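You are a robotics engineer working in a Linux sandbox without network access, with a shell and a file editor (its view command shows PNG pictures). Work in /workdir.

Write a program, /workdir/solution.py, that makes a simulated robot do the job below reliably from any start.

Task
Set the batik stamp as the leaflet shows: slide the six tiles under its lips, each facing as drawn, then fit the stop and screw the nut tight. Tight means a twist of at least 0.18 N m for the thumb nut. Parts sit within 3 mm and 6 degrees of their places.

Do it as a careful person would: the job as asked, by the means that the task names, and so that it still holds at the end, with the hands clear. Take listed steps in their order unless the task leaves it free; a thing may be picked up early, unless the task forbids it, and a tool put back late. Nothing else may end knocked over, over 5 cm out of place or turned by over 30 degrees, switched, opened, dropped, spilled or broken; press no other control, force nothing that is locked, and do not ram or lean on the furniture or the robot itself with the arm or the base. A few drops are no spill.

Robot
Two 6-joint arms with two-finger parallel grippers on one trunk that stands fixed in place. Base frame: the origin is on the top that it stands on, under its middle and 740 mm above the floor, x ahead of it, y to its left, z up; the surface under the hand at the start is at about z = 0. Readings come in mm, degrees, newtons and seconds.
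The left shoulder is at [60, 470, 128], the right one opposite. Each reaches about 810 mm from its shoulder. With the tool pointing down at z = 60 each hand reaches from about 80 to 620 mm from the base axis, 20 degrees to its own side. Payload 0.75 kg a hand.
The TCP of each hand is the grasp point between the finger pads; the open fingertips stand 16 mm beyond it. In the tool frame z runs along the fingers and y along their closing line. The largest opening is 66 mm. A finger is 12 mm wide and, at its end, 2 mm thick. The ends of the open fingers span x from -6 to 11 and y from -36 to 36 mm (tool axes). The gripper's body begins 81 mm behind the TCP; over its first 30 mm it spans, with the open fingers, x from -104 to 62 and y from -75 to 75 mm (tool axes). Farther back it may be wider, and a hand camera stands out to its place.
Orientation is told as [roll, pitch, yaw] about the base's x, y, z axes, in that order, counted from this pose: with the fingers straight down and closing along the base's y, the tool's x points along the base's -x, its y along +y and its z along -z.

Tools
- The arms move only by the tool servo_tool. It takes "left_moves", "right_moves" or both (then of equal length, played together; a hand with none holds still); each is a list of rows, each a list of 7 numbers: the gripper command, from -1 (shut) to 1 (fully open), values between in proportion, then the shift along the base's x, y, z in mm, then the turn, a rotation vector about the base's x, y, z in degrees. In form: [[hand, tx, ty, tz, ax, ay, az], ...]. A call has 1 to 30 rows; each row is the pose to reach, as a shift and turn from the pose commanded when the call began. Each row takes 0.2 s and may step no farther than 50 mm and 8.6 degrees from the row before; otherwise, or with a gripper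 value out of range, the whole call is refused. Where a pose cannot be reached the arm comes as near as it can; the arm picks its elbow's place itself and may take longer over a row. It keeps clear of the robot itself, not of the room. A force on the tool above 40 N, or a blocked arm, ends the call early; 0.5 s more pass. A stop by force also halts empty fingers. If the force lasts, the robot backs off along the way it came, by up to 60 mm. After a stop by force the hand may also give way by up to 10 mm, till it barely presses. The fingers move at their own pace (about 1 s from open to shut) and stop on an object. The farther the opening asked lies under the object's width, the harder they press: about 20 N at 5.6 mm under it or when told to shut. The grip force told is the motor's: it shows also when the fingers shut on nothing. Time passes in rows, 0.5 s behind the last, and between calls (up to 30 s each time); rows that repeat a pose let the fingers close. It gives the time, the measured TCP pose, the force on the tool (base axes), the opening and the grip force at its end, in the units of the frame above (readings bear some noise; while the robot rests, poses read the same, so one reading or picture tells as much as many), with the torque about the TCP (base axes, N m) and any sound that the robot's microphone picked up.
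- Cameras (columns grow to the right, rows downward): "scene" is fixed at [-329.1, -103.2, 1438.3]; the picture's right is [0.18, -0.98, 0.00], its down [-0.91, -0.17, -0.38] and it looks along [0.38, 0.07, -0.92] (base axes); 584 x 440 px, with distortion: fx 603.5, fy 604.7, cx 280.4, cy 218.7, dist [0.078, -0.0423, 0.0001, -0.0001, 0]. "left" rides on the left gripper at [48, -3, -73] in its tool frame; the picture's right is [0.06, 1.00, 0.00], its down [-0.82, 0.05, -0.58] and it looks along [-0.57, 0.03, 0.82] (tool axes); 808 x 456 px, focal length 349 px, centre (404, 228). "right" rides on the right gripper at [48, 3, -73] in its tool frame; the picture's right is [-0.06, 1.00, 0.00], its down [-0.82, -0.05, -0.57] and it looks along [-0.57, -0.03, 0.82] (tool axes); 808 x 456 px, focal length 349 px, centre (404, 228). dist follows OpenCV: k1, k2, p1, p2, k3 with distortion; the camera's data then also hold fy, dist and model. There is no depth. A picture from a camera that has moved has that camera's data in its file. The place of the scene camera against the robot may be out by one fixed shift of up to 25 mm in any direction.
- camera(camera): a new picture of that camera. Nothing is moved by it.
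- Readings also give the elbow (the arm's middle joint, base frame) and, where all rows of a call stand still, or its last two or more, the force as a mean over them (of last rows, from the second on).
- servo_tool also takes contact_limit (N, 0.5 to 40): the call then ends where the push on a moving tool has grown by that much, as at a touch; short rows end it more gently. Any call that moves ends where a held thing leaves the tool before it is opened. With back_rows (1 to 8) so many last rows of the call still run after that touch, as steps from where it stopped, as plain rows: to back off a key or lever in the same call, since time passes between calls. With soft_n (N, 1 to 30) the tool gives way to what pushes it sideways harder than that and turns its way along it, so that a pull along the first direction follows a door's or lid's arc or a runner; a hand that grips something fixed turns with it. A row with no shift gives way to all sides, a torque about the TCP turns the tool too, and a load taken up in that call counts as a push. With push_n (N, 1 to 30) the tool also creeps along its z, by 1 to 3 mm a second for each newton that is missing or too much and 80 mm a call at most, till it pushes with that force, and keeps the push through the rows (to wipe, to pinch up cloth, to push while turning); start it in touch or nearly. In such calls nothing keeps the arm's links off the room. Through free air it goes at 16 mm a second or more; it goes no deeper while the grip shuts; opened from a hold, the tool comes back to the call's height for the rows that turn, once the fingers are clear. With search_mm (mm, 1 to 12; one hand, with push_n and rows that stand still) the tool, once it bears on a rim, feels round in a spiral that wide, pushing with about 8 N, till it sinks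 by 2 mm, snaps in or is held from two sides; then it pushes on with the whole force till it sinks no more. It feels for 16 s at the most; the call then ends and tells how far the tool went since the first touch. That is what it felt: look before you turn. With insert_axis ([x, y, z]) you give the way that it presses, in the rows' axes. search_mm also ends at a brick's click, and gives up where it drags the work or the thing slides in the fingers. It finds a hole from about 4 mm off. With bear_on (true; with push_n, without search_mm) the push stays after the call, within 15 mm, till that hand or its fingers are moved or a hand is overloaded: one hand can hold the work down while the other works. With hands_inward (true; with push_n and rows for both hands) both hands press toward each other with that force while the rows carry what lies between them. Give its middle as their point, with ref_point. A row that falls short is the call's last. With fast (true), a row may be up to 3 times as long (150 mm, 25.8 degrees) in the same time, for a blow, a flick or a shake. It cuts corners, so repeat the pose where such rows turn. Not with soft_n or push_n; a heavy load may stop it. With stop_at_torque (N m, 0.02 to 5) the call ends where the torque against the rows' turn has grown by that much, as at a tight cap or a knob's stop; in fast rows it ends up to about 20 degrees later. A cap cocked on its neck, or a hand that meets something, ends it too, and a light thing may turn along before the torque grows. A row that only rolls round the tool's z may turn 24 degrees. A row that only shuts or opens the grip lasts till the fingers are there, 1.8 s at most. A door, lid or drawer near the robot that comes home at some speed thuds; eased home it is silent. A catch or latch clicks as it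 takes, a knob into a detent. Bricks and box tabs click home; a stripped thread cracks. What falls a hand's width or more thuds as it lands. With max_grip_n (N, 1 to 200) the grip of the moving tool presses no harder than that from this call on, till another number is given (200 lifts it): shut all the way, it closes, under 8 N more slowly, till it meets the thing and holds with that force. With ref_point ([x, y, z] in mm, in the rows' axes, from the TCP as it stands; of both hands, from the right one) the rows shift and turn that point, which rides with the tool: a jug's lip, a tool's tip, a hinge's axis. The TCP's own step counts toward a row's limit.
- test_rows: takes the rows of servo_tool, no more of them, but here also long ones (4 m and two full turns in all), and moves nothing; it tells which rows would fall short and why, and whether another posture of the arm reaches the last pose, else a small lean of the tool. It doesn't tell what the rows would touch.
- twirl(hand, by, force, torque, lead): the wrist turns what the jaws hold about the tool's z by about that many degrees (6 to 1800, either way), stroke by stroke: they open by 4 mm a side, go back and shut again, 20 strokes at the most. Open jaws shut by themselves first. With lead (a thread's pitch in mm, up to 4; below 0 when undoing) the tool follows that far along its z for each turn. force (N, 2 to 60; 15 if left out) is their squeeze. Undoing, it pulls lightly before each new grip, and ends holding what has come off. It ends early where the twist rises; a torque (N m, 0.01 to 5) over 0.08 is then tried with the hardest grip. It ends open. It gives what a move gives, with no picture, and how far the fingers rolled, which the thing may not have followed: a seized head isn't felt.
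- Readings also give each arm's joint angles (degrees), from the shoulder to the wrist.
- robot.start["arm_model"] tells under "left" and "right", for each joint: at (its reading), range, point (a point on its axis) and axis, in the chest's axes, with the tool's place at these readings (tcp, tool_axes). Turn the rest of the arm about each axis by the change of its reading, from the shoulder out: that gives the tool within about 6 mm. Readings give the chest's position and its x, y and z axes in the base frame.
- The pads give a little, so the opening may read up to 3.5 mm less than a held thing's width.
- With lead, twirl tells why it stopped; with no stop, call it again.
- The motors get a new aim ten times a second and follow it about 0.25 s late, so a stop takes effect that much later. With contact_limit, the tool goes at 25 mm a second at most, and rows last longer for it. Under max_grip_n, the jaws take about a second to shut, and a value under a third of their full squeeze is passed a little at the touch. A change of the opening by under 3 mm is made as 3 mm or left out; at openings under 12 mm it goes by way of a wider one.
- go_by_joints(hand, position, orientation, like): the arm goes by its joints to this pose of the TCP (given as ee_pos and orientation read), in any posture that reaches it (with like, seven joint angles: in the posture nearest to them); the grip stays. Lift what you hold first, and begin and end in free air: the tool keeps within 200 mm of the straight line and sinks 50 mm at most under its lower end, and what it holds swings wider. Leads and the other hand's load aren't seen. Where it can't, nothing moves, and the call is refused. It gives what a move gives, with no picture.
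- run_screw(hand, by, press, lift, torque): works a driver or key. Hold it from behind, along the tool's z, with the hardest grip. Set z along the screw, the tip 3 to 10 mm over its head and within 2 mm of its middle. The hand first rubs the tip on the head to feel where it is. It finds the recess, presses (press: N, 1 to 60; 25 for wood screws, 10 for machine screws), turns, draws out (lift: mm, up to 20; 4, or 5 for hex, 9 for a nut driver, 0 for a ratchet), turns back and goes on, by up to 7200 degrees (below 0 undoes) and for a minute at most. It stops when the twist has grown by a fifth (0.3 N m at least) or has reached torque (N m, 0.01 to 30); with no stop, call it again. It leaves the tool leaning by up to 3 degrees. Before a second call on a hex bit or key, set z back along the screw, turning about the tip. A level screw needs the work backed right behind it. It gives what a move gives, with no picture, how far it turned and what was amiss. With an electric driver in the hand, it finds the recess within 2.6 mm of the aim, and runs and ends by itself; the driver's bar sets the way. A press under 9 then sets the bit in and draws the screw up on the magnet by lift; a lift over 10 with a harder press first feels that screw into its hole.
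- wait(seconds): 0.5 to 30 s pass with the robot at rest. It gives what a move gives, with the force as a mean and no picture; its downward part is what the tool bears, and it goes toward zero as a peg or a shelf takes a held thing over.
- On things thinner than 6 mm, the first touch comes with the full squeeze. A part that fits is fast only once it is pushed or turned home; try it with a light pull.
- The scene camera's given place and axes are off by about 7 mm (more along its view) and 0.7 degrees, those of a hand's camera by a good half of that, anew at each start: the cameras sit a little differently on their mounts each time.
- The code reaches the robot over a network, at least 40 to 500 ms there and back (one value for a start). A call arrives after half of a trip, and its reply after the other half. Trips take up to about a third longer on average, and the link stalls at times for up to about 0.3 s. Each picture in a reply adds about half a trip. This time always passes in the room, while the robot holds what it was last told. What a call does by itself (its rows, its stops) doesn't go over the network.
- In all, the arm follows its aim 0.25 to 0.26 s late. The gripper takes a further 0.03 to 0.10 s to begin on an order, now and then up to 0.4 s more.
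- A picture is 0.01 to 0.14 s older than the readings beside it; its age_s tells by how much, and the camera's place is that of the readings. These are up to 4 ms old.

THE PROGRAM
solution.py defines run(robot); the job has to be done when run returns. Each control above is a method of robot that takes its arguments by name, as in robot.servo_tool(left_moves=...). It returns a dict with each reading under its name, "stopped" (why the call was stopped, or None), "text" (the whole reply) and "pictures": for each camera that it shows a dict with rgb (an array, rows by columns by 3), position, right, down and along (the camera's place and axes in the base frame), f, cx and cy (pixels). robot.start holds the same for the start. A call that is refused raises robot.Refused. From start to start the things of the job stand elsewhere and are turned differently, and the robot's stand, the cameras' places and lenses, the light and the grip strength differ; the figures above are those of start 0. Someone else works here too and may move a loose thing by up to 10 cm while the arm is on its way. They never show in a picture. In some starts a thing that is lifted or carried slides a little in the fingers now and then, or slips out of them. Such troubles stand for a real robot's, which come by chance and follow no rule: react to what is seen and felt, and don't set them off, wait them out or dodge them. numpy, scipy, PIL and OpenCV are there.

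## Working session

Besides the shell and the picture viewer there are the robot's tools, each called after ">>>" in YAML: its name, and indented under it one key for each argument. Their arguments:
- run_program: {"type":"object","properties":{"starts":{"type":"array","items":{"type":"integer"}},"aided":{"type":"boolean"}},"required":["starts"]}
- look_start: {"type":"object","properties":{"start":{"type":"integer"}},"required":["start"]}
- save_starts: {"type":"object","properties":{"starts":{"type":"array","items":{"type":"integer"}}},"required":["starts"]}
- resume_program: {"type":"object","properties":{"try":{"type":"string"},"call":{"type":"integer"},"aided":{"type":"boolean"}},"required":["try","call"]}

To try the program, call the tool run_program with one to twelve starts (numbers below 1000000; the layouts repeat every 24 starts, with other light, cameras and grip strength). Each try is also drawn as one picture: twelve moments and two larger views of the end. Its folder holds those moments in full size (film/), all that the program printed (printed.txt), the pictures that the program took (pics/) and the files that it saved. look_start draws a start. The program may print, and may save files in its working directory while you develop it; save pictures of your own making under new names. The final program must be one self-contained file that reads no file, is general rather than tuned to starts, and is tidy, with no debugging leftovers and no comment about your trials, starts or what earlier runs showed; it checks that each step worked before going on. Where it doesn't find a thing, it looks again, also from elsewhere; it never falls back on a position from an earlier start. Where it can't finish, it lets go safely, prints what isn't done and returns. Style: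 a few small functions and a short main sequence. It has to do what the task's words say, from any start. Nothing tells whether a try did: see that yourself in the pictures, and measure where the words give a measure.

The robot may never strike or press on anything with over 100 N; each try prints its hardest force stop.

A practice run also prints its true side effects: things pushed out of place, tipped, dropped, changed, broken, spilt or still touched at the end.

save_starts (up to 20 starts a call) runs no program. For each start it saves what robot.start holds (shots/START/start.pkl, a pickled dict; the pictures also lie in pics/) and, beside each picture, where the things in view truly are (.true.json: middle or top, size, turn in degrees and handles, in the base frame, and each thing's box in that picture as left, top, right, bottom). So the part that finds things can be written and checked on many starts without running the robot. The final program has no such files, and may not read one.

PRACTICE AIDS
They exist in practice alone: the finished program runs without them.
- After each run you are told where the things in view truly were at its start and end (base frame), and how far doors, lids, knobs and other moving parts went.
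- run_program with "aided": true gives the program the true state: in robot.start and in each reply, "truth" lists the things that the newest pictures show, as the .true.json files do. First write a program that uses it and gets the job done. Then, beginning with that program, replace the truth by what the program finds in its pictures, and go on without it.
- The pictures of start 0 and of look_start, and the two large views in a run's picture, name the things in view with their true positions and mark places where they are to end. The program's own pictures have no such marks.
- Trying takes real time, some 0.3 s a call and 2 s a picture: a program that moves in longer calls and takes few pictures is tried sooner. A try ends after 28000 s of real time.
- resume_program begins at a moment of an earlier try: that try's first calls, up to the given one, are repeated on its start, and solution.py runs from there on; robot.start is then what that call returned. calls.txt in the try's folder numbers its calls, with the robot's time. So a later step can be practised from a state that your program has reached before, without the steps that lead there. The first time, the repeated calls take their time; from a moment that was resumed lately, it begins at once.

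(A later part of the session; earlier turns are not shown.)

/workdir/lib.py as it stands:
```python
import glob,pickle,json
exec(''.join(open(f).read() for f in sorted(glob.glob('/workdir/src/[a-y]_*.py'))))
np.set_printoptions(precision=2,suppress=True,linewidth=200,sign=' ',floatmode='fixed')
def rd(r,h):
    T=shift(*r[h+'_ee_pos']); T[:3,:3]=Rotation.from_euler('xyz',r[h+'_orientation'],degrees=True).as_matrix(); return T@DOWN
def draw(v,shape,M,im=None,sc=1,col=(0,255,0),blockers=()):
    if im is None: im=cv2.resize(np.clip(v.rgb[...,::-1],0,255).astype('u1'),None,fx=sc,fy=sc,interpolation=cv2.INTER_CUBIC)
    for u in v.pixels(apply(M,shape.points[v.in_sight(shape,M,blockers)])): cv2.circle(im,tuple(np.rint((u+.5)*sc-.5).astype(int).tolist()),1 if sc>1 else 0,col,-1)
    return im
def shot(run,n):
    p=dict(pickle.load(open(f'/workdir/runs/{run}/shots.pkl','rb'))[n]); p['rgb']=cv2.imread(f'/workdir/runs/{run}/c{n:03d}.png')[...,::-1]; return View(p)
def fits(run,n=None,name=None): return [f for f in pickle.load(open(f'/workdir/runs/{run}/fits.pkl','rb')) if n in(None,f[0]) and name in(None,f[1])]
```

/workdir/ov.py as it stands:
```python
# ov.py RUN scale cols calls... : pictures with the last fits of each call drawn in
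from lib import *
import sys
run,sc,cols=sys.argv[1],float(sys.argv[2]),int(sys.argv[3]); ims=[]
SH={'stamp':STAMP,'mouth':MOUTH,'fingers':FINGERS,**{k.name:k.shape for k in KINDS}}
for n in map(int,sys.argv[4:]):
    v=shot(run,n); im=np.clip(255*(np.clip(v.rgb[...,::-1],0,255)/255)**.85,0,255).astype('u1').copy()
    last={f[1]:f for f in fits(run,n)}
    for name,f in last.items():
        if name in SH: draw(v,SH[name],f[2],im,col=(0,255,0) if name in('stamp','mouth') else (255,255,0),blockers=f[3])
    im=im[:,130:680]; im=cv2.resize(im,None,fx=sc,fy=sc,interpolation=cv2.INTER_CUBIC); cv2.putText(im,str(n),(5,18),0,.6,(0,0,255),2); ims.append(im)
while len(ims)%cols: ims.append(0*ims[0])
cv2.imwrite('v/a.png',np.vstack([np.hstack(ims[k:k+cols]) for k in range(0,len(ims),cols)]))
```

```bash
cd /workdir && grep -v " move \|fit mouth" runs/017_start53/trace.txt | cut -c1-260 | tail -n +12
```

```text
321   632   = pick_up True
324   639    fit nut <fit 50 0.74> [ 0.7 -0.0 -1.0 -0.1 -2.0  0.1]
324   639   = look_at_held [  0.2  -0.2 -20.5   0.1  -2.2   0.2]
324   639   = stamp_in held at [  89.1   -2.3  110.3   -4.1   -0.3 -179.7]
325   641   = settle True [-0.0  0.4  2.5  0.4 -0.4  0.3]
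326   641    fit nut <fit 54 0.79> [ 0.0  0.0 -0.0 -0.0  0.1 -0.0]
326   641   = look_at_held [  0.3  -0.1 -20.6   0.1  -2.1   0.1]
326   641   = stamp_in held at [  88.1   -0.4  108.3   -0.6   -0.5 -179.7]
326   641   lower_into  right [105.0   0.0  83.0   0.0   0.0 180.0] 9 (0.5, 0.4, 1.5, 1.2, 1.5, 5) [(0, 0), (1, 0), (-1, 0), (0, 0.8), (0, -0.8), (2, 0), (-2, 
327   644    hover_over  right [105.0   0.0  83.0   0.0   0.0 180.0] 9 (0.5, 0.4, 1.5, 1.2, 1.5, 5)
328   644      fit nut <fit 60 0.88> [-0.1 -0.0 -0.3  0.1  0.9  0.1]
328   644     = look_at_held [  0.2  -0.1 -20.9   0.2  -1.2   0.2]
328   644     = stamp_in held at [ 103.9    0.8   91.8   -2.2    0.5 -179.9]
328   644    = held_in [ 103.9    0.8   91.8   -2.2    0.5 -179.9] F[-0.5 -3.0 -1.1] gap 24.9
329   647    = press_down 12.8 F[-2.4 -9.1 12.5] gap 24.9
330   647     fit nut <fit 59 0.87> [-0.2  0.0  0.2 -0.1 -0.5 -0.0]
330   647    = look_at_held [ -0.0  -0.1 -20.7   0.0  -1.7   0.2]
330   647    = stamp_in held at [105.1   0.0  81.5  -0.8   0.2 179.9]
330   647    = held_in [105.1   0.0  81.5  -0.8   0.2 179.9] F[-2.4 -9.1 12.5] gap 24.9
331   647   TRUTH [{'centre': [140.0, -205.0, 88.0], 'yaw': 120.0, 'tilt': 0, 'foot_top_z': [82.0, 95.0]}]
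332   654   TEXT servo_tool {'stop_at_torque': 0.12} right joints allow a turn about the tool's z of: [20.0, -320.0]
332   654   rolled read [ 73.78  -7.83 123.98   1.71  65.99 150.18] aim-read [-0.02 -0.47  0.68  0.27 -1.35 -0.18] M [-0.04 -0.03  0.05] F[-1.00 -6.20  7.40] gap 24.9 33.2
334   657   = set_gap F[-0.8 -3.8 -1.6] gap 37.8
335   659   rolled read [ 73.96  -7.36 123.37   1.76  66.13 -19.26] aim-read [-0.21 -0.76  0.27  0.19  0.07 -0.65] M [-0.13 -0.02  0.04] F[1.80 4.20 0.80] gap 37.8 0.0
336   661   rolled read [  73.29   -7.34  123.41    2.34   66.62 -150.57] aim-read [ 0.46 -0.79  0.23 -0.40 -0.43  0.57] M [ 0.07 -0.08  0.02] F[-0.70 -3.70 -1.90] gap 37.8 0.0
337   661   fit nut <fit 51 0.75> [ 0.2 -0.1 -0.6 -0.2  0.3  1.6]
337   661   nut [105.4  -1.2  81.2   0.3  -4.1 -44.7] in tool [-0.2 -0.1 19.6]
338   661   TRUTH [{'centre': [140.0, -205.0, 88.0], 'yaw': -45.0, 'tilt': 0, 'foot_top_z': [82.0, 95.0]}]
341   668   = settle True [ 0.5 -0.9 -0.1 -0.4 -0.7 -1.6]
342   670   = set_gap F[-0.3 -1.4 -0.1] gap 24.9
342   670   gripped read [  73.44   -9.82  126.05    2.37   63.06 -151.81] aim-read [ 0.57 -1.00  0.35 -0.68 -0.51  0.88] M [ 0.13 -0.09  0.00] F[-0.30 -1.40 -0.10] gap 24.9 33.0
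343   675   TEXT servo_tool {'stop_at_torque': 0.12} right joints allow a turn about the tool's z of: [150.0, -190.0]
343   675   rolled read [ 74.05 -10.05 126.31   1.53  62.51  19.15] aim-read [-0.04 -0.78  0.09  0.16  0.05 -0.08] M [0.30 0.26 0.04] F[ 0.70 -0.40  0.20] gap 24.9 32.4
344   681   TEXT servo_tool {'stop_at_torque': 0.12} right joints allow a turn about the tool's z of: [20.0, -320.0]
344   681   rolled read [ 73.96  -9.82 126.14   1.64  63.15 149.42] aim-read [ 0.05 -1.00  0.26  0.05 -0.59  0.58] M [ 0.18 -0.02  0.06] F[-0.20 -1.30 -0.50] gap 24.9 32.8
346   683   = set_gap F[ 0.2 -3.5 -2.0] gap 37.8
347   685   rolled read [ 74.49  -9.90 126.26   0.82  62.73 -19.09] aim-read [-0.28 -0.91  0.25  0.34 -0.02 -0.76] M [-0.12  0.01  0.05] F[2.10 5.00 0.20] gap 37.8 0.0
348   688   rolled read [  73.86   -9.90  126.26    1.63   63.37 -150.26] aim-read [ 0.34 -0.92  0.25 -0.47 -0.66  0.26] M [0.05 0.02 0.01] F[ 0.20 -2.20 -0.50] gap 37.8 0.0
349   688   fit nut <fit 63 0.93> [-1.8 -1.5  0.0  0.0  0.5 29.9]
349   688   nut [105.6  -1.6  80.5   0.6  -1.0 -15.9] in tool [ 1.8 -1.5 19.0]
350   688   TRUTH [{'centre': [140.0, -205.0, 87.0], 'yaw': 14.0, 'tilt': 0, 'foot_top_z': [81.0, 94.0]}]
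351   690   = settle True [ 0.7  0.2 -0.6 -0.9 -0.5  0.1]
352   692   = set_gap F[-0.5  0.5  0.1] gap 24.9
352   692   gripped read [  73.84   -9.91  126.17    1.80   62.92 -150.27] aim-read [ 0.45 -0.94  0.45 -0.63 -0.56  0.82] M [-0.02 -0.04  0.06] F[-0.50  0.50  0.10] gap 24.9 32.9
353   697   TEXT servo_tool {'stop_at_torque': 0.12} right joints allow a turn about the tool's z of: [150.0, -190.0]
353   697   rolled read [ 74.43 -10.14 126.55   1.09  62.47  20.43] aim-read [-0.14 -0.71  0.07  0.09 -0.12  0.13] M [-0.02  0.29  0.01] F[1.00 0.90 0.40] gap 24.9 33.2
354   701   TEXT servo_tool {'stop_at_torque': 0.12} right joints allow a turn about the tool's z of: [20.0, -320.0]
354   701   rolled read [ 74.46  -9.82 126.24   1.10  62.88 149.76] aim-read [-0.17 -1.03  0.39  0.07 -0.52  0.24] M [0.00 0.11 0.07] F[-0.20 -0.80 -0.40] gap 24.9 33.2
356   704   = set_gap F[ 0.5 -1.6 -0.9] gap 37.8
357   706   rolled read [ 74.79  -9.85 126.34   0.45  62.38 -19.41] aim-read [-0.03 -0.94  0.36  0.18  0.02 -0.11] M [-0.02 -0.04  0.02] F[ 1.50  5.20 -0.80] gap 37.8 0.1
358   708   rolled read [  74.36   -9.87  126.39    1.12   63.01 -150.44] aim-read [ 0.39 -0.93  0.30 -0.50 -0.61  0.44] M [ 0.05 -0.05 -0.02] F[-0.50  0.00 -0.10] gap 37.8 0.0
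359   708   fit nut <fit 59 0.87> [-1.5 -0.6  0.2  0.0  0.3 29.4]
359   708   nut [105.5  -1.2  79.7   1.0  -1.1 -15.4] in tool [ 1.5 -0.6 18.8]
360   708   TRUTH [{'centre': [140.0, -205.0, 86.0], 'yaw': 74.0, 'tilt': 0, 'foot_top_z': [80.0, 93.0]}]
362   713   = settle True [ 0.8 -0.8 -0.2  0.1 -0.7  1.9]
363   714   = set_gap F[ 0.1 -0.5  0.3] gap 24.9
363   714   gripped read [  73.34   -9.85  126.37    2.49   62.53 -150.19] aim-read [ 0.43 -0.89  0.45 -0.35 -0.53  0.58] M [0.16 0.02 0.00] F[ 0.10 -0.50  0.30] gap 24.9 32.9
364   720   TEXT servo_tool {'stop_at_torque': 0.12} right joints allow a turn about the tool's z of: [150.0, -190.0]
364   720   rolled read [ 74.02 -10.15 126.72   1.75  62.18  20.71] aim-read [-0.25 -0.60  0.09  0.39 -0.18 -0.31] M [0.17 0.29 0.01] F[-0.20 -3.10  1.00] gap 24.9 32.8
365   724   TEXT servo_tool {'stop_at_torque': 0.12} right joints allow a turn about the tool's z of: [20.0, -320.0]
365   724   rolled read [ 73.76  -9.91 126.54   2.14  62.28 149.27] aim-read [ 0.00 -0.84  0.27 -0.00 -0.27  0.73] M [0.14 0.02 0.04] F[ 0.60  1.30 -1.80] gap 24.9 33.1
367   726   = set_gap F[-1.0 -1.0 -0.9] gap 37.8
368   729   rolled read [ 74.36  -9.91 126.78   1.52  61.70 -19.66] aim-read [-0.20 -0.89  0.21  0.07  0.16 -0.35] M [-0.13  0.04  0.02] F[1.00 4.20 0.70] gap 37.8 0.1
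369   731   rolled read [  73.81   -9.97  126.81    1.96   62.37 -150.08] aim-read [ 0.36 -0.84  0.17 -0.36 -0.51  0.08] M [0.04 0.04 0.03] F[ 0.40 -1.00 -0.80] gap 37.8 0.0
370   731   fit nut <fit 57 0.84> [-1.7 -0.4  0.8  0.0  0.2  1.2]
370   731   nut [105.6  -1.5  79.0   0.5  -0.7 -44.8] in tool [ 1.7 -0.4 18.2]
371   731   TRUTH [{'centre': [140.0, -205.0, 86.0], 'yaw': 135.0, 'tilt': 0, 'foot_top_z': [79.0, 92.0]}]
374   738   = settle True [-0.7  0.0  0.4 -0.7 -0.4 -0.1]
375   739   = set_gap F[-0.4 -2.3  1.4] gap 24.9
375   739   gripped read [  73.94   -9.94  126.78    1.68   61.94 -150.04] aim-read [ 0.47 -0.86  0.53 -0.32 -0.63  0.65] M [ 0.03 -0.12 -0.01] F[-0.40 -2.30  1.40] gap 24.9 33.1
376   744   TEXT servo_tool {'stop_at_torque': 0.12} right joints allow a turn about the tool's z of: [150.0, -190.0]
376   744   rolled read [ 74.33 -10.25 127.21   1.20  61.35  20.76] aim-read [ 0.08 -0.55  0.11  0.16 -0.03 -0.14] M [0.04 0.18 0.05] F[ 1.50 -1.30 -0.60] gap 24.9 32.9
377   748   TEXT servo_tool {'stop_at_torque': 0.12} right joints allow a turn about the tool's z of: [20.0, -320.0]
377   748   rolled read [ 74.35  -9.83 126.88   1.14  61.81 149.62] aim-read [ 0.06 -0.97  0.44  0.21 -0.50  0.38] M [0.19 0.03 0.07] F[ 0.90 -1.80  1.10] gap 24.9 33.3
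379   750   = set_gap F[ 0.4 -2.5 -0.5] gap 37.8
380   753   rolled read [ 74.83  -9.83 127.14   0.39  60.79 -19.24] aim-read [-0.11 -0.85  0.30  0.32  0.25 -0.44] M [-0.03  0.00  0.02] F[-0.30  1.40  0.40] gap 37.8 0.0
381   755   rolled read [  74.39   -9.90  127.21    1.13   61.42 -150.24] aim-read [ 0.33 -0.78  0.23 -0.42 -0.38  0.24] M [0.03 0.02 0.01] F[-0.50 -2.70 -1.10] gap 37.8 0.0
382   755   fit nut <fit 57 0.84> [-0.8  0.4  2.1 -0.0  0.1  1.6]
382   755   nut [105.6  -1.3  78.0   1.1  -0.2 -43.3] in tool [ 0.8  0.4 16.9]
383   755   TRUTH [{'centre': [140.0, -205.0, 85.0], 'yaw': -163.0, 'tilt': 0, 'foot_top_z': [78.0, 91.0]}]
384   758   = settle True [ 0.4 -0.2  0.9 -0.8  0.2  0.3]
385   759   = set_gap F[1.4 2.3 2.6] gap 24.9
385   759   gripped read [  74.11  -10.03  127.20    1.20   61.06 -150.37] aim-read [ 0.61 -1.05  0.52 -0.48 -0.45  0.83] M [-0.24  0.03 -0.01] F[1.40 2.30 2.60] gap 24.9 33.1
386   766   TEXT servo_tool {'stop_at_torque': 0.12} right joints allow a turn about the tool's z of: [150.0, -190.0]
386   766   rolled read [ 74.97 -10.32 127.64   0.31  60.86  20.72] aim-read [-0.25 -0.76  0.08  0.41 -0.25 -0.26] M [0.00 0.31 0.01] F[-0.40  0.00 -0.20] gap 24.9 33.3
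387   771   TEXT servo_tool {'stop_at_torque': 0.12} right joints allow a turn about the tool's z of: [20.0, -320.0]
387   771   rolled read [ 74.81  -9.91 127.22   0.53  61.11 149.47] aim-read [-0.09 -1.17  0.50  0.20 -0.49  0.53] M [0.01 0.02 0.03] F[ 0.50  0.80 -0.60] gap 24.9 32.6
389   773   = set_gap F[-0.6 -2.2 -0.6] gap 37.8
390   775   rolled read [ 75.51  -9.95 127.61  -0.44  60.41 -18.96] aim-read [-0.29 -0.92  0.22  0.41  0.02 -0.76] M [ 0.02 -0.06  0.01] F[ 0.30  4.50 -0.60] gap 37.8 0.1
391   777   rolled read [  74.95   -9.95  127.65    0.33   60.99 -150.42] aim-read [ 0.28 -0.91  0.18 -0.36 -0.57  0.42] M [ 0.08 -0.10  0.02] F[-1.00 -0.60 -0.60] gap 37.8 0.0
392   777   fit nut <fit 57 0.84> [-1.7 -0.2  2.9 -0.1  0.1  3.7]
392   777   nut [105.4  -1.2  77.3   1.7  -0.1 -40.2] in tool [ 1.7 -0.2 16.1]
393   777   TRUTH [{'centre': [140.0, -205.0, 84.0], 'yaw': -101.0, 'tilt': 0, 'foot_top_z': [77.0, 90.0]}]
394   780   = settle True [-1.0  0.7  0.5 -0.3 -0.5  2.3]
395   782   = set_gap F[1.0 0.6 0.6] gap 24.6
395   782   gripped read [  73.60  -10.02  127.20    2.24   61.44 -150.45] aim-read [ 0.47 -0.81  0.34 -0.58 -0.55  0.95] M [-0.11  0.06  0.01] F[1.00 0.60 0.60] gap 24.6 33.3
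396   788   TEXT servo_tool {'stop_at_torque': 0.12} right joints allow a turn about the tool's z of: [150.0, -190.0]
396   788   rolled read [ 74.22 -10.09 127.39   1.26  60.87  20.90] aim-read [-0.15 -0.74  0.15  0.39  0.03 -0.40] M [-0.01  0.35  0.00] F[0.50 2.00 2.00] gap 24.6 33.2
397   793   TEXT servo_tool {'stop_at_torque': 0.12} right joints allow a turn about the tool's z of: [20.0, -320.0]
397   793   rolled read [ 73.92  -9.77 127.14   1.65  61.51 149.54] aim-read [ 0.15 -1.07  0.40  0.01 -0.61  0.46] M [0.04 0.06 0.05] F[-0.90 -1.10  0.50] gap 24.6 32.5
399   795   = set_gap F[-0.4 -4.0 -0.6] gap 37.5
400   798   rolled read [ 74.34  -9.72 127.14   1.05  60.78 -18.86] aim-read [ 0.01 -0.91  0.51  0.05  0.04 -0.72] M [-0.11  0.06 -0.05] F[1.20 2.90 0.30] gap 37.5 0.1
401   800   rolled read [  74.01   -9.70  127.41    1.61   61.35 -150.25] aim-read [ 0.34 -0.92  0.24 -0.51 -0.53  0.25] M [ 0.11 -0.04 -0.03] F[ 0.10 -1.00 -1.20] gap 37.5 0.1
402   800   fit nut <fit 59 0.87> [-1.6 -0.8  2.2 -0.0  0.2  7.3]
402   800   nut [105.6  -1.4  76.2   0.8  -0.5 -38.3] in tool [ 1.6 -0.8 16.8]
403   800   TRUTH [{'centre': [140.0, -205.0, 83.0], 'yaw': -39.0, 'tilt': 0, 'foot_top_z': [77.0, 90.0]}]
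406   806   = settle True [ 0.6 -0.8 -0.1 -0.4 -0.1  0.6]
407   808   = set_gap F[ 0.3 -2.7  0.5] gap 24.4
407   808   gripped read [  73.88   -9.65  126.96    1.62   61.38 -149.69] aim-read [ 0.49 -0.87  0.57 -0.29 -0.67  0.45] M [ 0.11 -0.02  0.01] F[ 0.30 -2.70  0.50] gap 24.4 33.2
408   815   TEXT servo_tool {'stop_at_torque': 0.12} right joints allow a turn about the tool's z of: [150.0, -190.0]
408   815   rolled read [ 74.52 -10.02 127.46   0.99  60.93  21.04] aim-read [-0.16 -0.50  0.06  0.34 -0.22 -0.28] M [-0.09  0.37  0.02] F[-0.10  0.00 -0.60] gap 24.4 33.1
409   817   TEXT servo_tool {'stop_at_torque': 0.12} right joints allow a turn about the tool's z of: [110.0, -230.0] | stopped in row 7 (right hand): the torque grew by the amount asked; the commanded pose is now the measured one
409   817   rolled read [ 74.56 -10.02 127.53   1.15  60.88  60.62] aim-read [-0.20 -0.51 -0.00  0.18 -0.17 89.38] M [ 0.13 -0.16 -0.16] F[-0.40 -1.10 -0.70] gap 24.1 32.8
410   817   TRUTH [{'centre': [140.0, -205.0, 82.0], 'yaw': 118.0, 'tilt': 0, 'foot_top_z': [76.0, 89.0]}]
411   819   still read [ 74.67  -9.99 127.50   1.00  60.92  60.40] aim-read [-0.31 -0.53  0.03  0.32 -0.21 89.60] M [ 0.11  0.19 -0.15] F[ 0.30  1.50 -0.90] gap 24.1 32.7
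412   820   still read [ 74.74 -10.02 127.53   0.90  60.87  60.51] aim-read [-0.37 -0.50 -0.01  0.43 -0.16 89.49] M [ 0.04  0.18 -0.09] F[ 0.80  0.90 -0.70] gap 24.1 32.7
413   822   rolled read [ 74.64 -10.05 127.56   1.05  60.83  60.64] aim-read [-0.28 -0.47 -0.04  0.28 -0.12  2.86] M [-0.01 -0.04  0.25] F[ 1.00 -0.20  0.70] gap 24.1 33.0
414   822   TRUTH [{'centre': [140.0, -205.0, 82.0], 'yaw': 118.0, 'tilt': 0, 'foot_top_z': [76.0, 89.0]}]
415   824   rolled read [ 74.70 -10.08 127.59   0.96  60.79  63.34] aim-read [-0.33 -0.45 -0.06  0.37 -0.07  3.16] M [0.18 0.05 0.29] F[ 0.30 -2.40  0.20] gap 24.1 32.5
416   824   TRUTH [{'centre': [140.0, -205.0, 82.0], 'yaw': 116.0, 'tilt': 0, 'foot_top_z': [76.0, 89.0]}]
417   826   rolled read [ 74.72 -10.00 127.51   0.93  60.89  65.98] aim-read [-0.36 -0.53  0.02  0.40 -0.17  3.52] M [ 0.20 -0.02  0.33] F[-0.90 -1.60 -0.50] gap 24.1 33.2
418   826   TRUTH [{'centre': [140.0, -205.0, 82.0], 'yaw': 114.0, 'tilt': 0, 'foot_top_z': [76.0, 89.0]}]
419   827   rolled read [ 74.72 -10.00 127.51   0.94  60.88  68.87] aim-read [-0.35 -0.52  0.02  0.39 -0.17  3.63] M [0.05 0.02 0.33] F[ 1.60  1.50 -0.80] gap 24.1 32.5
420   827   TRUTH [{'centre': [140.0, -205.0, 82.0], 'yaw': 112.0, 'tilt': 0, 'foot_top_z': [76.0, 89.0]}]
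421   829   rolled read [ 74.73 -10.01 127.52   0.95  60.87  71.88] aim-read [-0.36 -0.51  0.00  0.37 -0.16  3.63] M [0.09 0.01 0.37] F[-0.50 -2.40  0.30] gap 24.1 33.5
422   829   TRUTH [{'centre': [140.0, -205.0, 82.0], 'yaw': 110.0, 'tilt': 0, 'foot_top_z': [76.0, 89.0]}]
423   831   rolled read [ 74.74 -10.01 127.52   0.97  60.86  74.69] aim-read [-0.38 -0.52  0.01  0.36 -0.14  3.82] M [-0.11  0.10  0.36] F[1.10 0.20 2.00] gap 24.1 33.6
424   831   TRUTH [{'centre': [140.0, -205.0, 82.0], 'yaw': 109.0, 'tilt': 0, 'foot_top_z': [76.0, 89.0]}]
425   833   rolled read [ 74.79 -10.06 127.51   0.99  60.90  77.53] aim-read [-0.43 -0.46  0.02  0.34 -0.19  3.98] M [ 0.03 -0.01  0.42] F[ 0.00  0.50 -1.00] gap 24.1 32.8
426   833   TRUTH [{'centre': [140.0, -205.0, 82.0], 'yaw': 108.0, 'tilt': 0, 'foot_top_z': [76.0, 89.0]}]
427   835   rolled read [ 74.86 -10.01 127.45   0.99  60.98  80.30] aim-read [-0.49 -0.51  0.07  0.34 -0.27  4.21] M [-0.08  0.03  0.41] F[0.00 2.30 0.70] gap 24.4 33.2
428   835   TRUTH [{'centre': [140.0, -205.0, 82.0], 'yaw': 107.0, 'tilt': 0, 'foot_top_z': [76.0, 89.0]}]
429   837   rolled read [ 74.96 -10.03 127.48   0.85  60.95  81.17] aim-read [-0.60 -0.49  0.05  0.48 -0.24  1.34] M [ 0.26 -0.18  0.07] F[-1.00 -1.80 -0.10] gap 24.4 32.7
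430   838   rolled read [ 74.74 -10.01 127.46   1.10  60.99  80.43] aim-read [-0.38 -0.51  0.07  0.23 -0.28  0.07] M [ 0.27  0.01 -0.16] F[-1.00 -0.50 -0.40] gap 24.4 33.2
431   839   rolled read [ 74.83  -9.97 127.41   0.89  61.08  79.32] aim-read [-0.46 -0.56  0.12  0.44 -0.37 -0.81] M [ 0.21 -0.01 -0.18] F[-1.70 -2.70  1.40] gap 24.1 33.0
432   840   = set_gap F[-1.1 -2.6 -0.1] gap 38.1
432   840   open read [ 74.71 -10.00 127.44   1.08  61.02  77.41] aim-read [-0.34 -0.52  0.08  0.25 -0.31  1.10] M [ 0.08 -0.04  0.01] F[-1.10 -2.60 -0.10] gap 38.1 0.0
433   840   TRUTH [{'centre': [140.0, -205.0, 82.0], 'yaw': 107.0, 'tilt': 0, 'foot_top_z': [76.0, 89.0]}]
434   842   rolled read [ 74.70  -9.94 127.40   0.72  60.96  68.07] aim-read [-0.34 -0.58  0.12  0.61 -0.25  0.44] M [-0.13  0.06 -0.02] F[0.70 0.80 1.80] gap 38.1 0.1
435   843   rolled read [ 74.71  -9.94 127.41   0.87  60.97  77.01] aim-read [-0.35 -0.58  0.12  0.46 -0.26  1.50] M [ 0.05 -0.04  0.01] F[ 0.40  0.80 -0.40] gap 38.1 0.1
```

```bash
cd /workdir
grep -n "RAISED\|CKPT" runs/015_start56/trace.txt | cut -c1-150 | head -30; grep -n "fit mouth" runs/015_start56/trace.txt | cut -c1-120 | tail -32; grep "RAISED\|CKPT" runs/015_start49/trace.txt runs/015_start58/trace.txt | grep -v "the nut is not" | cut -c1-170
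```

```text
1:  0     0  CKPT 0
29: 35    66  CKPT 1
130: 77   136  CKPT 2
214:116   212  CKPT 3
269:139   250  CKPT 4
307:156   290     stamp_in RAISED Failed('the stamp was not seen from close by')
353:181   339     stamp_in RAISED Failed('the stamp was not seen from close by')
398:205   387     stamp_in RAISED Failed('the stamp was not seen from close by')
430:224   425   pick_up RAISED Failed('the left arm did not get there (stopped in row 7 (left hand): the held thing left the tool; the commanded pose 
478:243   460     stamp_in RAISED Failed('the stamp was not seen from close by')
523:267   507     stamp_in RAISED Failed('the stamp was not seen from close by')
561:290   552     stamp_in RAISED Failed('the stamp was not seen from close by')
608:316   604     stamp_in RAISED Failed('the stamp was not seen from close by')
71: 51    96      fit mouth <fit 45 0.98> [ 0.4 -0.0  0.1 -0.0  0.0 -0.1]
83: 59   108      fit mouth <fit 43 0.96> [ 0.1 -0.1  0.0 -0.0  0.0 -0.1]
90: 62   113      fit mouth <fit 43 0.98> [ 0.1 -0.0 -0.0 -0.0  0.0 -0.1]
97: 65   117      fit mouth <fit 44 0.96> [ 0.1 -0.0  0.1 -0.0  0.0 -0.0]
105: 68   121     fit mouth <fit 51 0.98> [ 0.3  0.0 -0.2 -0.1 -0.1 -0.0]
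112: 70   125     fit mouth <fit 89 0.74> [ 0.5 -0.3  0.0 -0.2  0.2 -0.2]
118: 72   128     fit mouth <fit 86 0.72> [ 0.4 -0.2  0.0 -0.2  0.2 -0.2]
124: 74   132     fit mouth <fit 93 0.68> [ 0.3 -0.3  0.0 -0.1  0.2 -0.2]
179:103   191    fit mouth <fit 123 0.93> [-1.2 -5.3  3.2  0.1 -0.4 -0.1]
188:106   196      fit mouth <fit 115 0.93> [ 0.4 -0.3  0.2  0.0 -0.3  0.0]
195:109   200      fit mouth <fit 115 0.93> [ 0.1 -0.1 -0.0 -0.0 -0.3 -0.0]
201:111   202     fit mouth <fit 127 0.94> [ 0.3 -0.2  0.2 -0.1 -0.2 -0.0]
208:113   206     fit mouth <fit 42 0.58> [-0.0  0.2  0.1  0.0 -0.1 -0.0]
235:127   231    fit mouth <fit 105 0.98> [ 0.1  0.1  0.4  0.1 -0.1  0.0]
244:130   236      fit mouth <fit 113 0.97> [ 0.2  0.0 -0.0  0.1 -0.3  0.0]
250:132   238      fit mouth <fit 114 0.96> [ 0.3  0.1 -0.2  0.1 -0.2 -0.0]
256:134   241     fit mouth <fit 104 0.93> [-0.1 -0.1  0.1 -0.0 -0.1  0.0]
263:136   244     fit mouth <fit 42 0.89> [-0.0  0.3  0.0  0.0 -0.1 -0.0]
296:152   284    fit mouth <fit 22 1.00> [-0.3 -0.0  0.7  0.0 -0.0  0.1]
306:156   290      fit mouth <fit 16 1.00> [-0.0  0.6  0.5 -0.0  0.0 -0.2]
343:178   335    fit mouth <fit 22 1.00> [-0.3 -0.2  0.7  0.0 -0.0  0.2]
352:181   339      fit mouth <fit 14 1.00> [-0.0  0.4  0.5 -0.0 -0.0 -0.2]
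388:202   383    fit mouth <fit 20 1.00> [-0.4 -0.2  0.5  0.0 -0.0  0.3]
397:205   387      fit mouth <fit 16 1.00> [ 0.0  0.3  0.2 -0.0 -0.0 -0.2]
468:240   455    fit mouth <fit 23 0.96> [-0.4 -0.1  0.7  0.0 -0.0  0.1]
477:243   460      fit mouth <fit 17 1.00> [-0.1  0.1  0.4  0.0 -0.0 -0.1]
513:264   503    fit mouth <fit 22 1.00> [-0.5  0.1  0.6  0.0 -0.0  0.1]
522:267   507      fit mouth <fit 18 1.00> [ 0.1  0.2  0.3 -0.0  0.0 -0.1]
552:288   550    fit mouth <fit 21 1.00> [-0.2 -0.4  0.5  0.0 -0.0  0.2]
560:290   552      fit mouth <fit 17 1.00> [ 0.0  0.3  0.2 -0.0  0.0 -0.2]
598:313   599    fit mouth <fit 21 1.00> [-0.3  0.0  0.5  0.0 -0.0  0.2]
607:316   604      fit mouth <fit 18 1.00> [ 0.2  0.1  0.2 -0.0 -0.0 -0.2]
runs/015_start49/trace.txt:  0     0  CKPT 0
runs/015_start49/trace.txt: 36    66  CKPT 1
runs/015_start49/trace.txt: 65   117  CKPT 2
runs/015_start49/trace.txt:115   212  CKPT 3
runs/015_start49/trace.txt:164   288  CKPT 4
runs/015_start49/trace.txt:205   359  CKPT 5
runs/015_start49/trace.txt:258   450  CKPT 6
runs/015_start49/trace.txt:322   575  CKPT 7
runs/015_start49/trace.txt:331   591  fit_stop RAISED Failed('no free way for the right arm')
runs/015_start49/trace.txt:378   656  CKPT 8
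runs/015_start58/trace.txt:  0     0  CKPT 0
runs/015_start58/trace.txt: 35    77  CKPT 1
runs/015_start58/trace.txt:115   324  set_tile RAISED Failed('the shoot tile could not be picked up')
runs/015_start58/trace.txt:197   600  set_tile RAISED Failed('the shoot tile could not be picked up')
runs/015_start58/trace.txt:279   876  set_tile RAISED Failed('the shoot tile could not be picked up')
runs/015_start58/trace.txt:377  1168  CKPT 2
runs/015_start58/trace.txt:410  1229  CKPT 3
runs/015_start58/trace.txt:463  1329  CKPT 4
runs/015_start58/trace.txt:533  1477  CKPT 5
runs/015_start58/trace.txt:584  1582  CKPT 6
runs/015_start58/trace.txt:611  1646  CKPT 7
runs/015_start58/trace.txt:655  1723  CKPT 8
runs/015_start58/trace.txt:792  1994   put_down RAISED Failed('the right arm did not get there (stopped in row 10 (right hand): the held thing left the tool; the commande
```

```bash
cd /workdir && OMP_NUM_THREADS=1 python ov.py 015_start56 1.0 3 62 113 130 152 156 243; sed -n 318,345p runs/015_start49/trace.txt >/dev/null; awk '/CKPT 7/{f=1} f' runs/015_start49/trace.txt | cut -c1-170 | head -32; awk '/CKPT 1/{f=1} f' runs/015_start58/trace.txt | grep -v " move " | cut -c1-170 | head -30
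```

```text
322   575  CKPT 7
322   575  fit_stop 
323   579    move 2 [  0.00   1.29  10.24   0.00 -11.53  -0.00] short [-0.90 -1.71  1.01  0.26  0.24 -0.94] play [0.30 0.47 0.24 0.11 0.15 0.17]
324   579     fit stop <fit 137 0.90> [   2.7    0.5   -2.9   -0.1   -0.2 -134.1]
324   579    = measure <stop [ 358.6 -406.6   -2.9] -134>
324   579   = find <stop [ 358.6 -406.6   -2.9] -134>
324   579   = plan_for <right g[   9.0    0.0   20.0 -180.0    0.0    0.0] to [93.0  0.0 67.0  0.0  0.0  0.0] True 20>
325   582    move 1 [ -1.39   6.35  15.28   0.25 -21.98 -35.90] short [ 0.11  0.56 -0.93 -0.27 -0.34  0.24] play [0.26 0.47 0.24 0.06 0.15 0.17]
326   582     fit stop <fit 140 0.92> [ 0.0 -1.9  1.0 -0.0  0.1  0.0]
326   582    = measure <stop [ 357.2 -405.2   -1.8] -134>
327   584     move 1 [ 0.40  3.62  1.66 -0.38 -6.01  0.59] short [ 0.30  0.56 -0.59 -0.32  0.02  0.62] play [0.38 0.47 0.12 0.19 0.15 0.42]
328   586     move 1 [ 0.00  0.00  0.00  0.00 -1.06  0.00] short [-0.04 -0.01 -0.02  0.04 -0.11 -0.05] play [0.38 0.47 0.12 0.19 0.19 0.42]
328   586    = settle True [ 1.1  0.2 -0.6  0.3 -0.9 -0.2]
329   588    move 1 [ 0.25  2.74  0.13 -0.31 -1.95  0.62] short [ 0.08 -0.13  0.15 -0.29 -0.04  0.52] play [0.40 0.47 0.18 0.31 0.21 0.50]
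329   588    = settle True [-0.7 -0.1  0.1 -0.2 -0.1 -0.2]
330   589    = set_gap F[1.1 1.4 0.1] gap 39.0
331   591    move 1 [-0.00 -5.53 -3.25 -0.04  8.78  0.06] short [ 0.10 -0.47 -0.08 -0.07  0.09 -0.04] play [0.40 0.47 0.18 0.33 0.21 0.48]
331   591   = pick_up True
331   591  fit_stop RAISED Failed('no free way for the right arm')
331   591  recover 
334   595   move 1 [ 0.00 -4.36 -4.28 -0.03  8.64  0.06] short [ 0.06 -0.40  0.11  0.26  0.22 -0.46] play [0.40 0.47 0.18 0.23 0.21 0.30]
334   595   put_down  right [ 350.0 -420.0    0.0    0.0    0.0  180.0]
335   598    move 1 [-1.18  1.21  6.61  0.28 -8.57 44.14] short [ 0.09  0.81  0.11  0.06  0.13 -0.09] play [0.37 0.79 0.18 0.25 0.21 0.30]
336   600     move 1 [ 0.09  4.52  3.22  0.08 -6.69 -0.13] short [-0.65 -0.01 -0.18  0.05  0.32 -0.19] play [0.10 0.79 0.18 0.27 0.21 0.38]
337   601     move 1 [ 0.00  0.00  0.00 -0.93 -0.56  0.00] short [-0.27  0.09 -0.07  0.21 -0.19 -0.61] play [0.10 0.79 0.18 0.19 0.28 0.38]
337   601    = settle True [ 1.5 -1.0  0.2  0.8  0.7  0.9]
338   603    let_go right
340   605     = set_gap F[ 2.2  0.8 -1.0] gap 55.0
341   607     move 1 [ 0.00 -5.72 -3.35  0.00  9.07 -0.00] short [ 0.00  0.80 -0.56  0.17 -0.23  0.00] play [0.10 0.79 0.18 0.19 0.28 0.38]
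341   607  fit_stop 
342   609    move 1 [-0.27 -2.83 -8.42  0.18 11.38 -9.16] short [-0.10 -0.35  0.30 -0.11  0.04  0.24] play [0.15 0.79 0.18 0.15 0.28 0.38]
343   609     fit stop <fit 137 0.92> [   3.0    1.0   -3.0   -0.3    0.0 -179.6]
 35    77  CKPT 1
 35    77  set_tile  shoot tile 0
 37    82     fit shoot tile <fit 155 0.65> [ -0.5  -1.9  -1.7  -0.2  -0.2 -86.8]
 37    82     fit shoot tile <fit 187 0.78> [ -0.4  -1.9  -0.2   0.5  -3.2 -86.6]
 37    82     fit shoot tile <fit 77 0.57> [-0.7 12.3 12.7 86.2  7.9 11.2]
 37    82     fit shoot tile <fit 77 0.57> [  0.7 -12.3  12.7 -86.2  -7.9  11.2]
 37    82     fit shoot tile <fit 70 0.52> [ 0.2  0.6 -2.3 -4.2  0.5 -7.7]
 37    82     fit shoot tile <fit 70 0.52> [-0.2 -0.6 -2.3  4.2 -0.5 -7.7]
 37    82     fit shoot tile <fit 97 0.67> [-1.1 -1.5  0.7 -2.1 -1.9 -3.3]
 37    82    = measure <shoot tile [223.4 116.7   0.7] -86>
 37    82   = find <shoot tile [223.4 116.7   0.7] -86>
 37    82   = plan_for <right g[   1.3   -0.0   30.0 -177.3    0.0   31.3] to [83.0  0.0 67.0  0.0  0.0  0.0] True 22>
 41    96     fit shoot tile <fit 49 0.21> [-9.6 -6.3 -4.6  0.0  0.0 -0.3]
 41    96     fit shoot tile <fit 52 0.21> [-8.0 -2.6  0.9  7.3  8.1 -2.5]
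 41    96    = measure None
 41    96   = pick_up False
 45   109     fit shoot tile <fit 144 0.63> [   1.2   -0.8   -1.4   -0.2    0.3 -138.6]
 45   109     fit shoot tile <fit 161 0.70> [   1.1   -0.9   -0.6   -0.5   -3.2 -138.9]
 45   109     fit shoot tile <fit 76 0.49> [ -8.2  -5.2   4.3 -41.0  -5.1 -10.2]
 45   109     fit shoot tile <fit 59 0.50> [  1.1 -10.6   6.6 -50.2 -12.8   1.6]
 45   109     fit shoot tile <fit 93 0.42> [ -6.1  10.6  22.0   0.7 128.3 -27.7]
 45   109     fit shoot tile <fit 68 0.58> [-10.7   2.8   7.1  -0.1  49.4   8.3]
 45   109     fit shoot tile <fit 82 0.64> [  -1.5    1.0    3.6   -2.1   -0.9 -131.9]
 45   109    = measure <shoot tile [151.8 210.4  -0.8] -139>
 45   109   = find <shoot tile [151.8 210.4  -0.8] -139>
 45   109   = plan_for <left g[   0.0    3.0   28.0 -127.3  127.3    0.0] to [ 80.0 120.0   0.0  -0.0  -0.0 -90.0] False 50>
 47   113     fit shoot tile <fit 0 0.00> [ 0.0  0.0  0.0  0.0 -0.0  0.0]
 47   113     fit shoot tile <fit 0 0.00> [ 0.0  0.0  0.0  0.0 -0.0  0.0]
 47   113    = measure None
 47   113   = pick_up False
```

View /workdir/v/a.png

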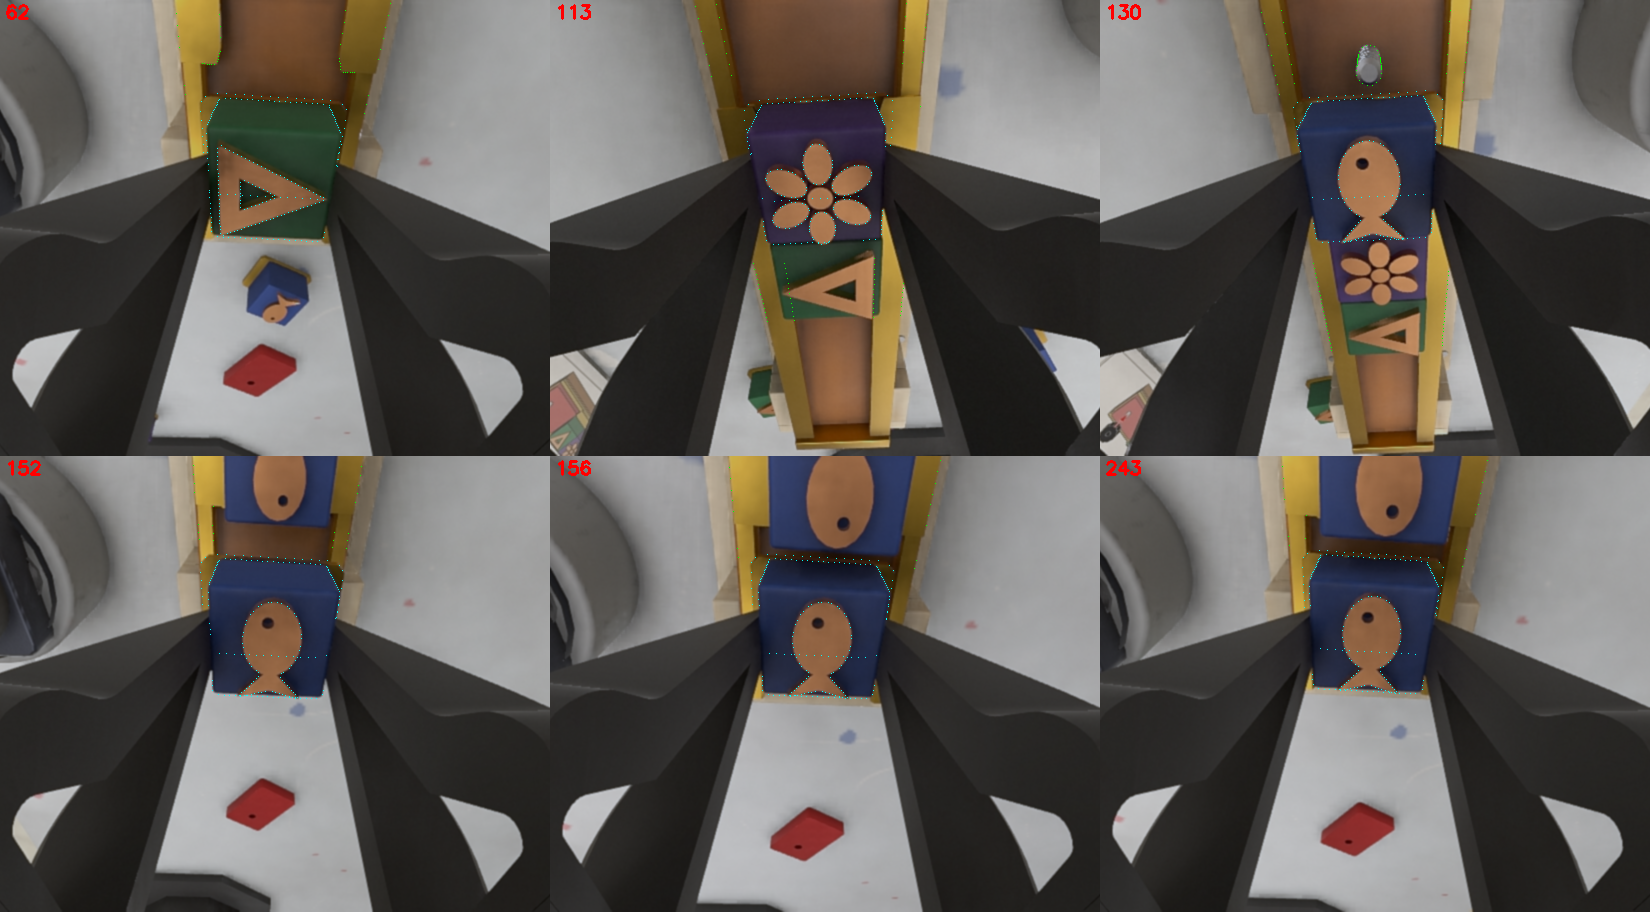

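```bash
cd /workdir && awk '/CKPT 1/{f=1} /CKPT 2/{f=0} f' runs/015_start58/trace.txt | grep "plan_for\|measure\|pick_up" | cut -c1-150 | sed -n '1,24p;150,190p'; head -32 runs/015_start58/trace.txt | grep -v " move" | cut -c1-400; OMP_NUM_THREADS=1 python ov.py 015_start58 0.9 2 37 41 45 47
```

```text
 37    82    = measure <shoot tile [223.4 116.7   0.7] -86>
 37    82   = plan_for <right g[   1.3   -0.0   30.0 -177.3    0.0   31.3] to [83.0  0.0 67.0  0.0  0.0  0.0] True 22>
 41    96    = measure None
 41    96   = pick_up False
 45   109    = measure <shoot tile [151.8 210.4  -0.8] -139>
 45   109   = plan_for <left g[   0.0    3.0   28.0 -127.3  127.3    0.0] to [ 80.0 120.0   0.0  -0.0  -0.0 -90.0] False 50>
 47   113    = measure None
 47   113   = pick_up False
 49   117    = measure <shoot tile [223.3 116.1  -0.3] -86>
 49   117   = plan_for <right g[   1.3   -0.0   30.0 -177.3    0.0   31.3] to [83.0  0.0 67.0  0.0  0.0  0.0] True 22>
 53   130    = measure None
 53   130   = pick_up False
 57   143    = measure <shoot tile [242.4 212.0   3.7] -124>
 57   143   = plan_for <left g[   0.0    3.0   28.0 -127.3  127.3    0.0] to [ 80.0 120.0   0.0  -0.0  -0.0 -90.0] False 50>
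 59   148    = measure <shoot tile [242.4 211.0   0.7] -124>
 63   156   = pick_up True
 71   173    = measure <shoot tile [ 77.7 121.0  -0.2] -90>
 71   173   = plan_for <right g[  -0.9    0.0   29.2 -179.3    0.0   15.7] to [83.0  0.0 67.0  0.0  0.0  0.0] True 13>
 75   187    = measure None
 75   187   = pick_up False
 79   201    = measure <shoot tile [221.2 116.8   0.9] -85>
 79   201   = plan_for <right g[   1.3   -0.0   30.0 -177.3    0.0   31.3] to [83.0  0.0 67.0  0.0  0.0  0.0] True 22>
 83   214    = measure None
 83   214   = pick_up False
341  1083   = plan_for <right g[   1.3   -0.0   30.0 -177.3    0.0   31.3] to [83.0  0.0 67.0  0.0  0.0  0.0] True 22>
345  1097    = measure None
345  1097   = pick_up False
349  1110    = measure <shoot tile [ 76.4 119.4  -1.7] -89>
349  1110   = plan_for <right g[  -0.9    0.0   29.2 -179.3    0.0   15.7] to [83.0  0.0 67.0  0.0  0.0  0.0] True 12>
353  1124    = measure <shoot tile [ 69.4 123.2   0.9] -89>
358  1135   = pick_up True
  0     0  CKPT 0
  0     0  survey 
  3     7   fit fingers <fit 70 1.00> [13.1  4.6  2.3  0.0  0.0  0.0]
  6    15   fit fingers <fit 55 0.79> [ 7.8  8.7  3.2  0.0  0.0 -0.0]
  9    21   fit stamp <fit 497 0.99> [   8.4   -3.8    2.7   -0.1   -1.5 -178.3]
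 12    30   fit stamp <fit 464 0.93> [   6.3   -4.3   -4.4    1.2   -1.2 -178.1]
 13    35   sweep 
 35    77  = survey [   0.3   -0.6    0.3   -0.8   -0.2    0.9    0.4   -0.7    0.7    1.2    0.3   -2.3  139.9 -104.1  -91.1] <shoot tile [155.6 225.0   0.0] 0> <nut [438.0 550.9   0.0] 0> <shoot tile [224.0 122.4   0.0] 0> <flower tile [142.9 297.3   0.0] 0> <stop [ 402.7 -380.2    0.0] 0> <flower tile [ 214.3 -261.2    0.0] 0> <fish tile [217.2 -14.8   0.0] 0> <fish tile [ 231.5 -185.0    0.0] 
 35    77  CKPT 1
 35    77  set_tile  shoot tile 0
 37    82     fit shoot tile <fit 155 0.65> [ -0.5  -1.9  -1.7  -0.2  -0.2 -86.8]
```

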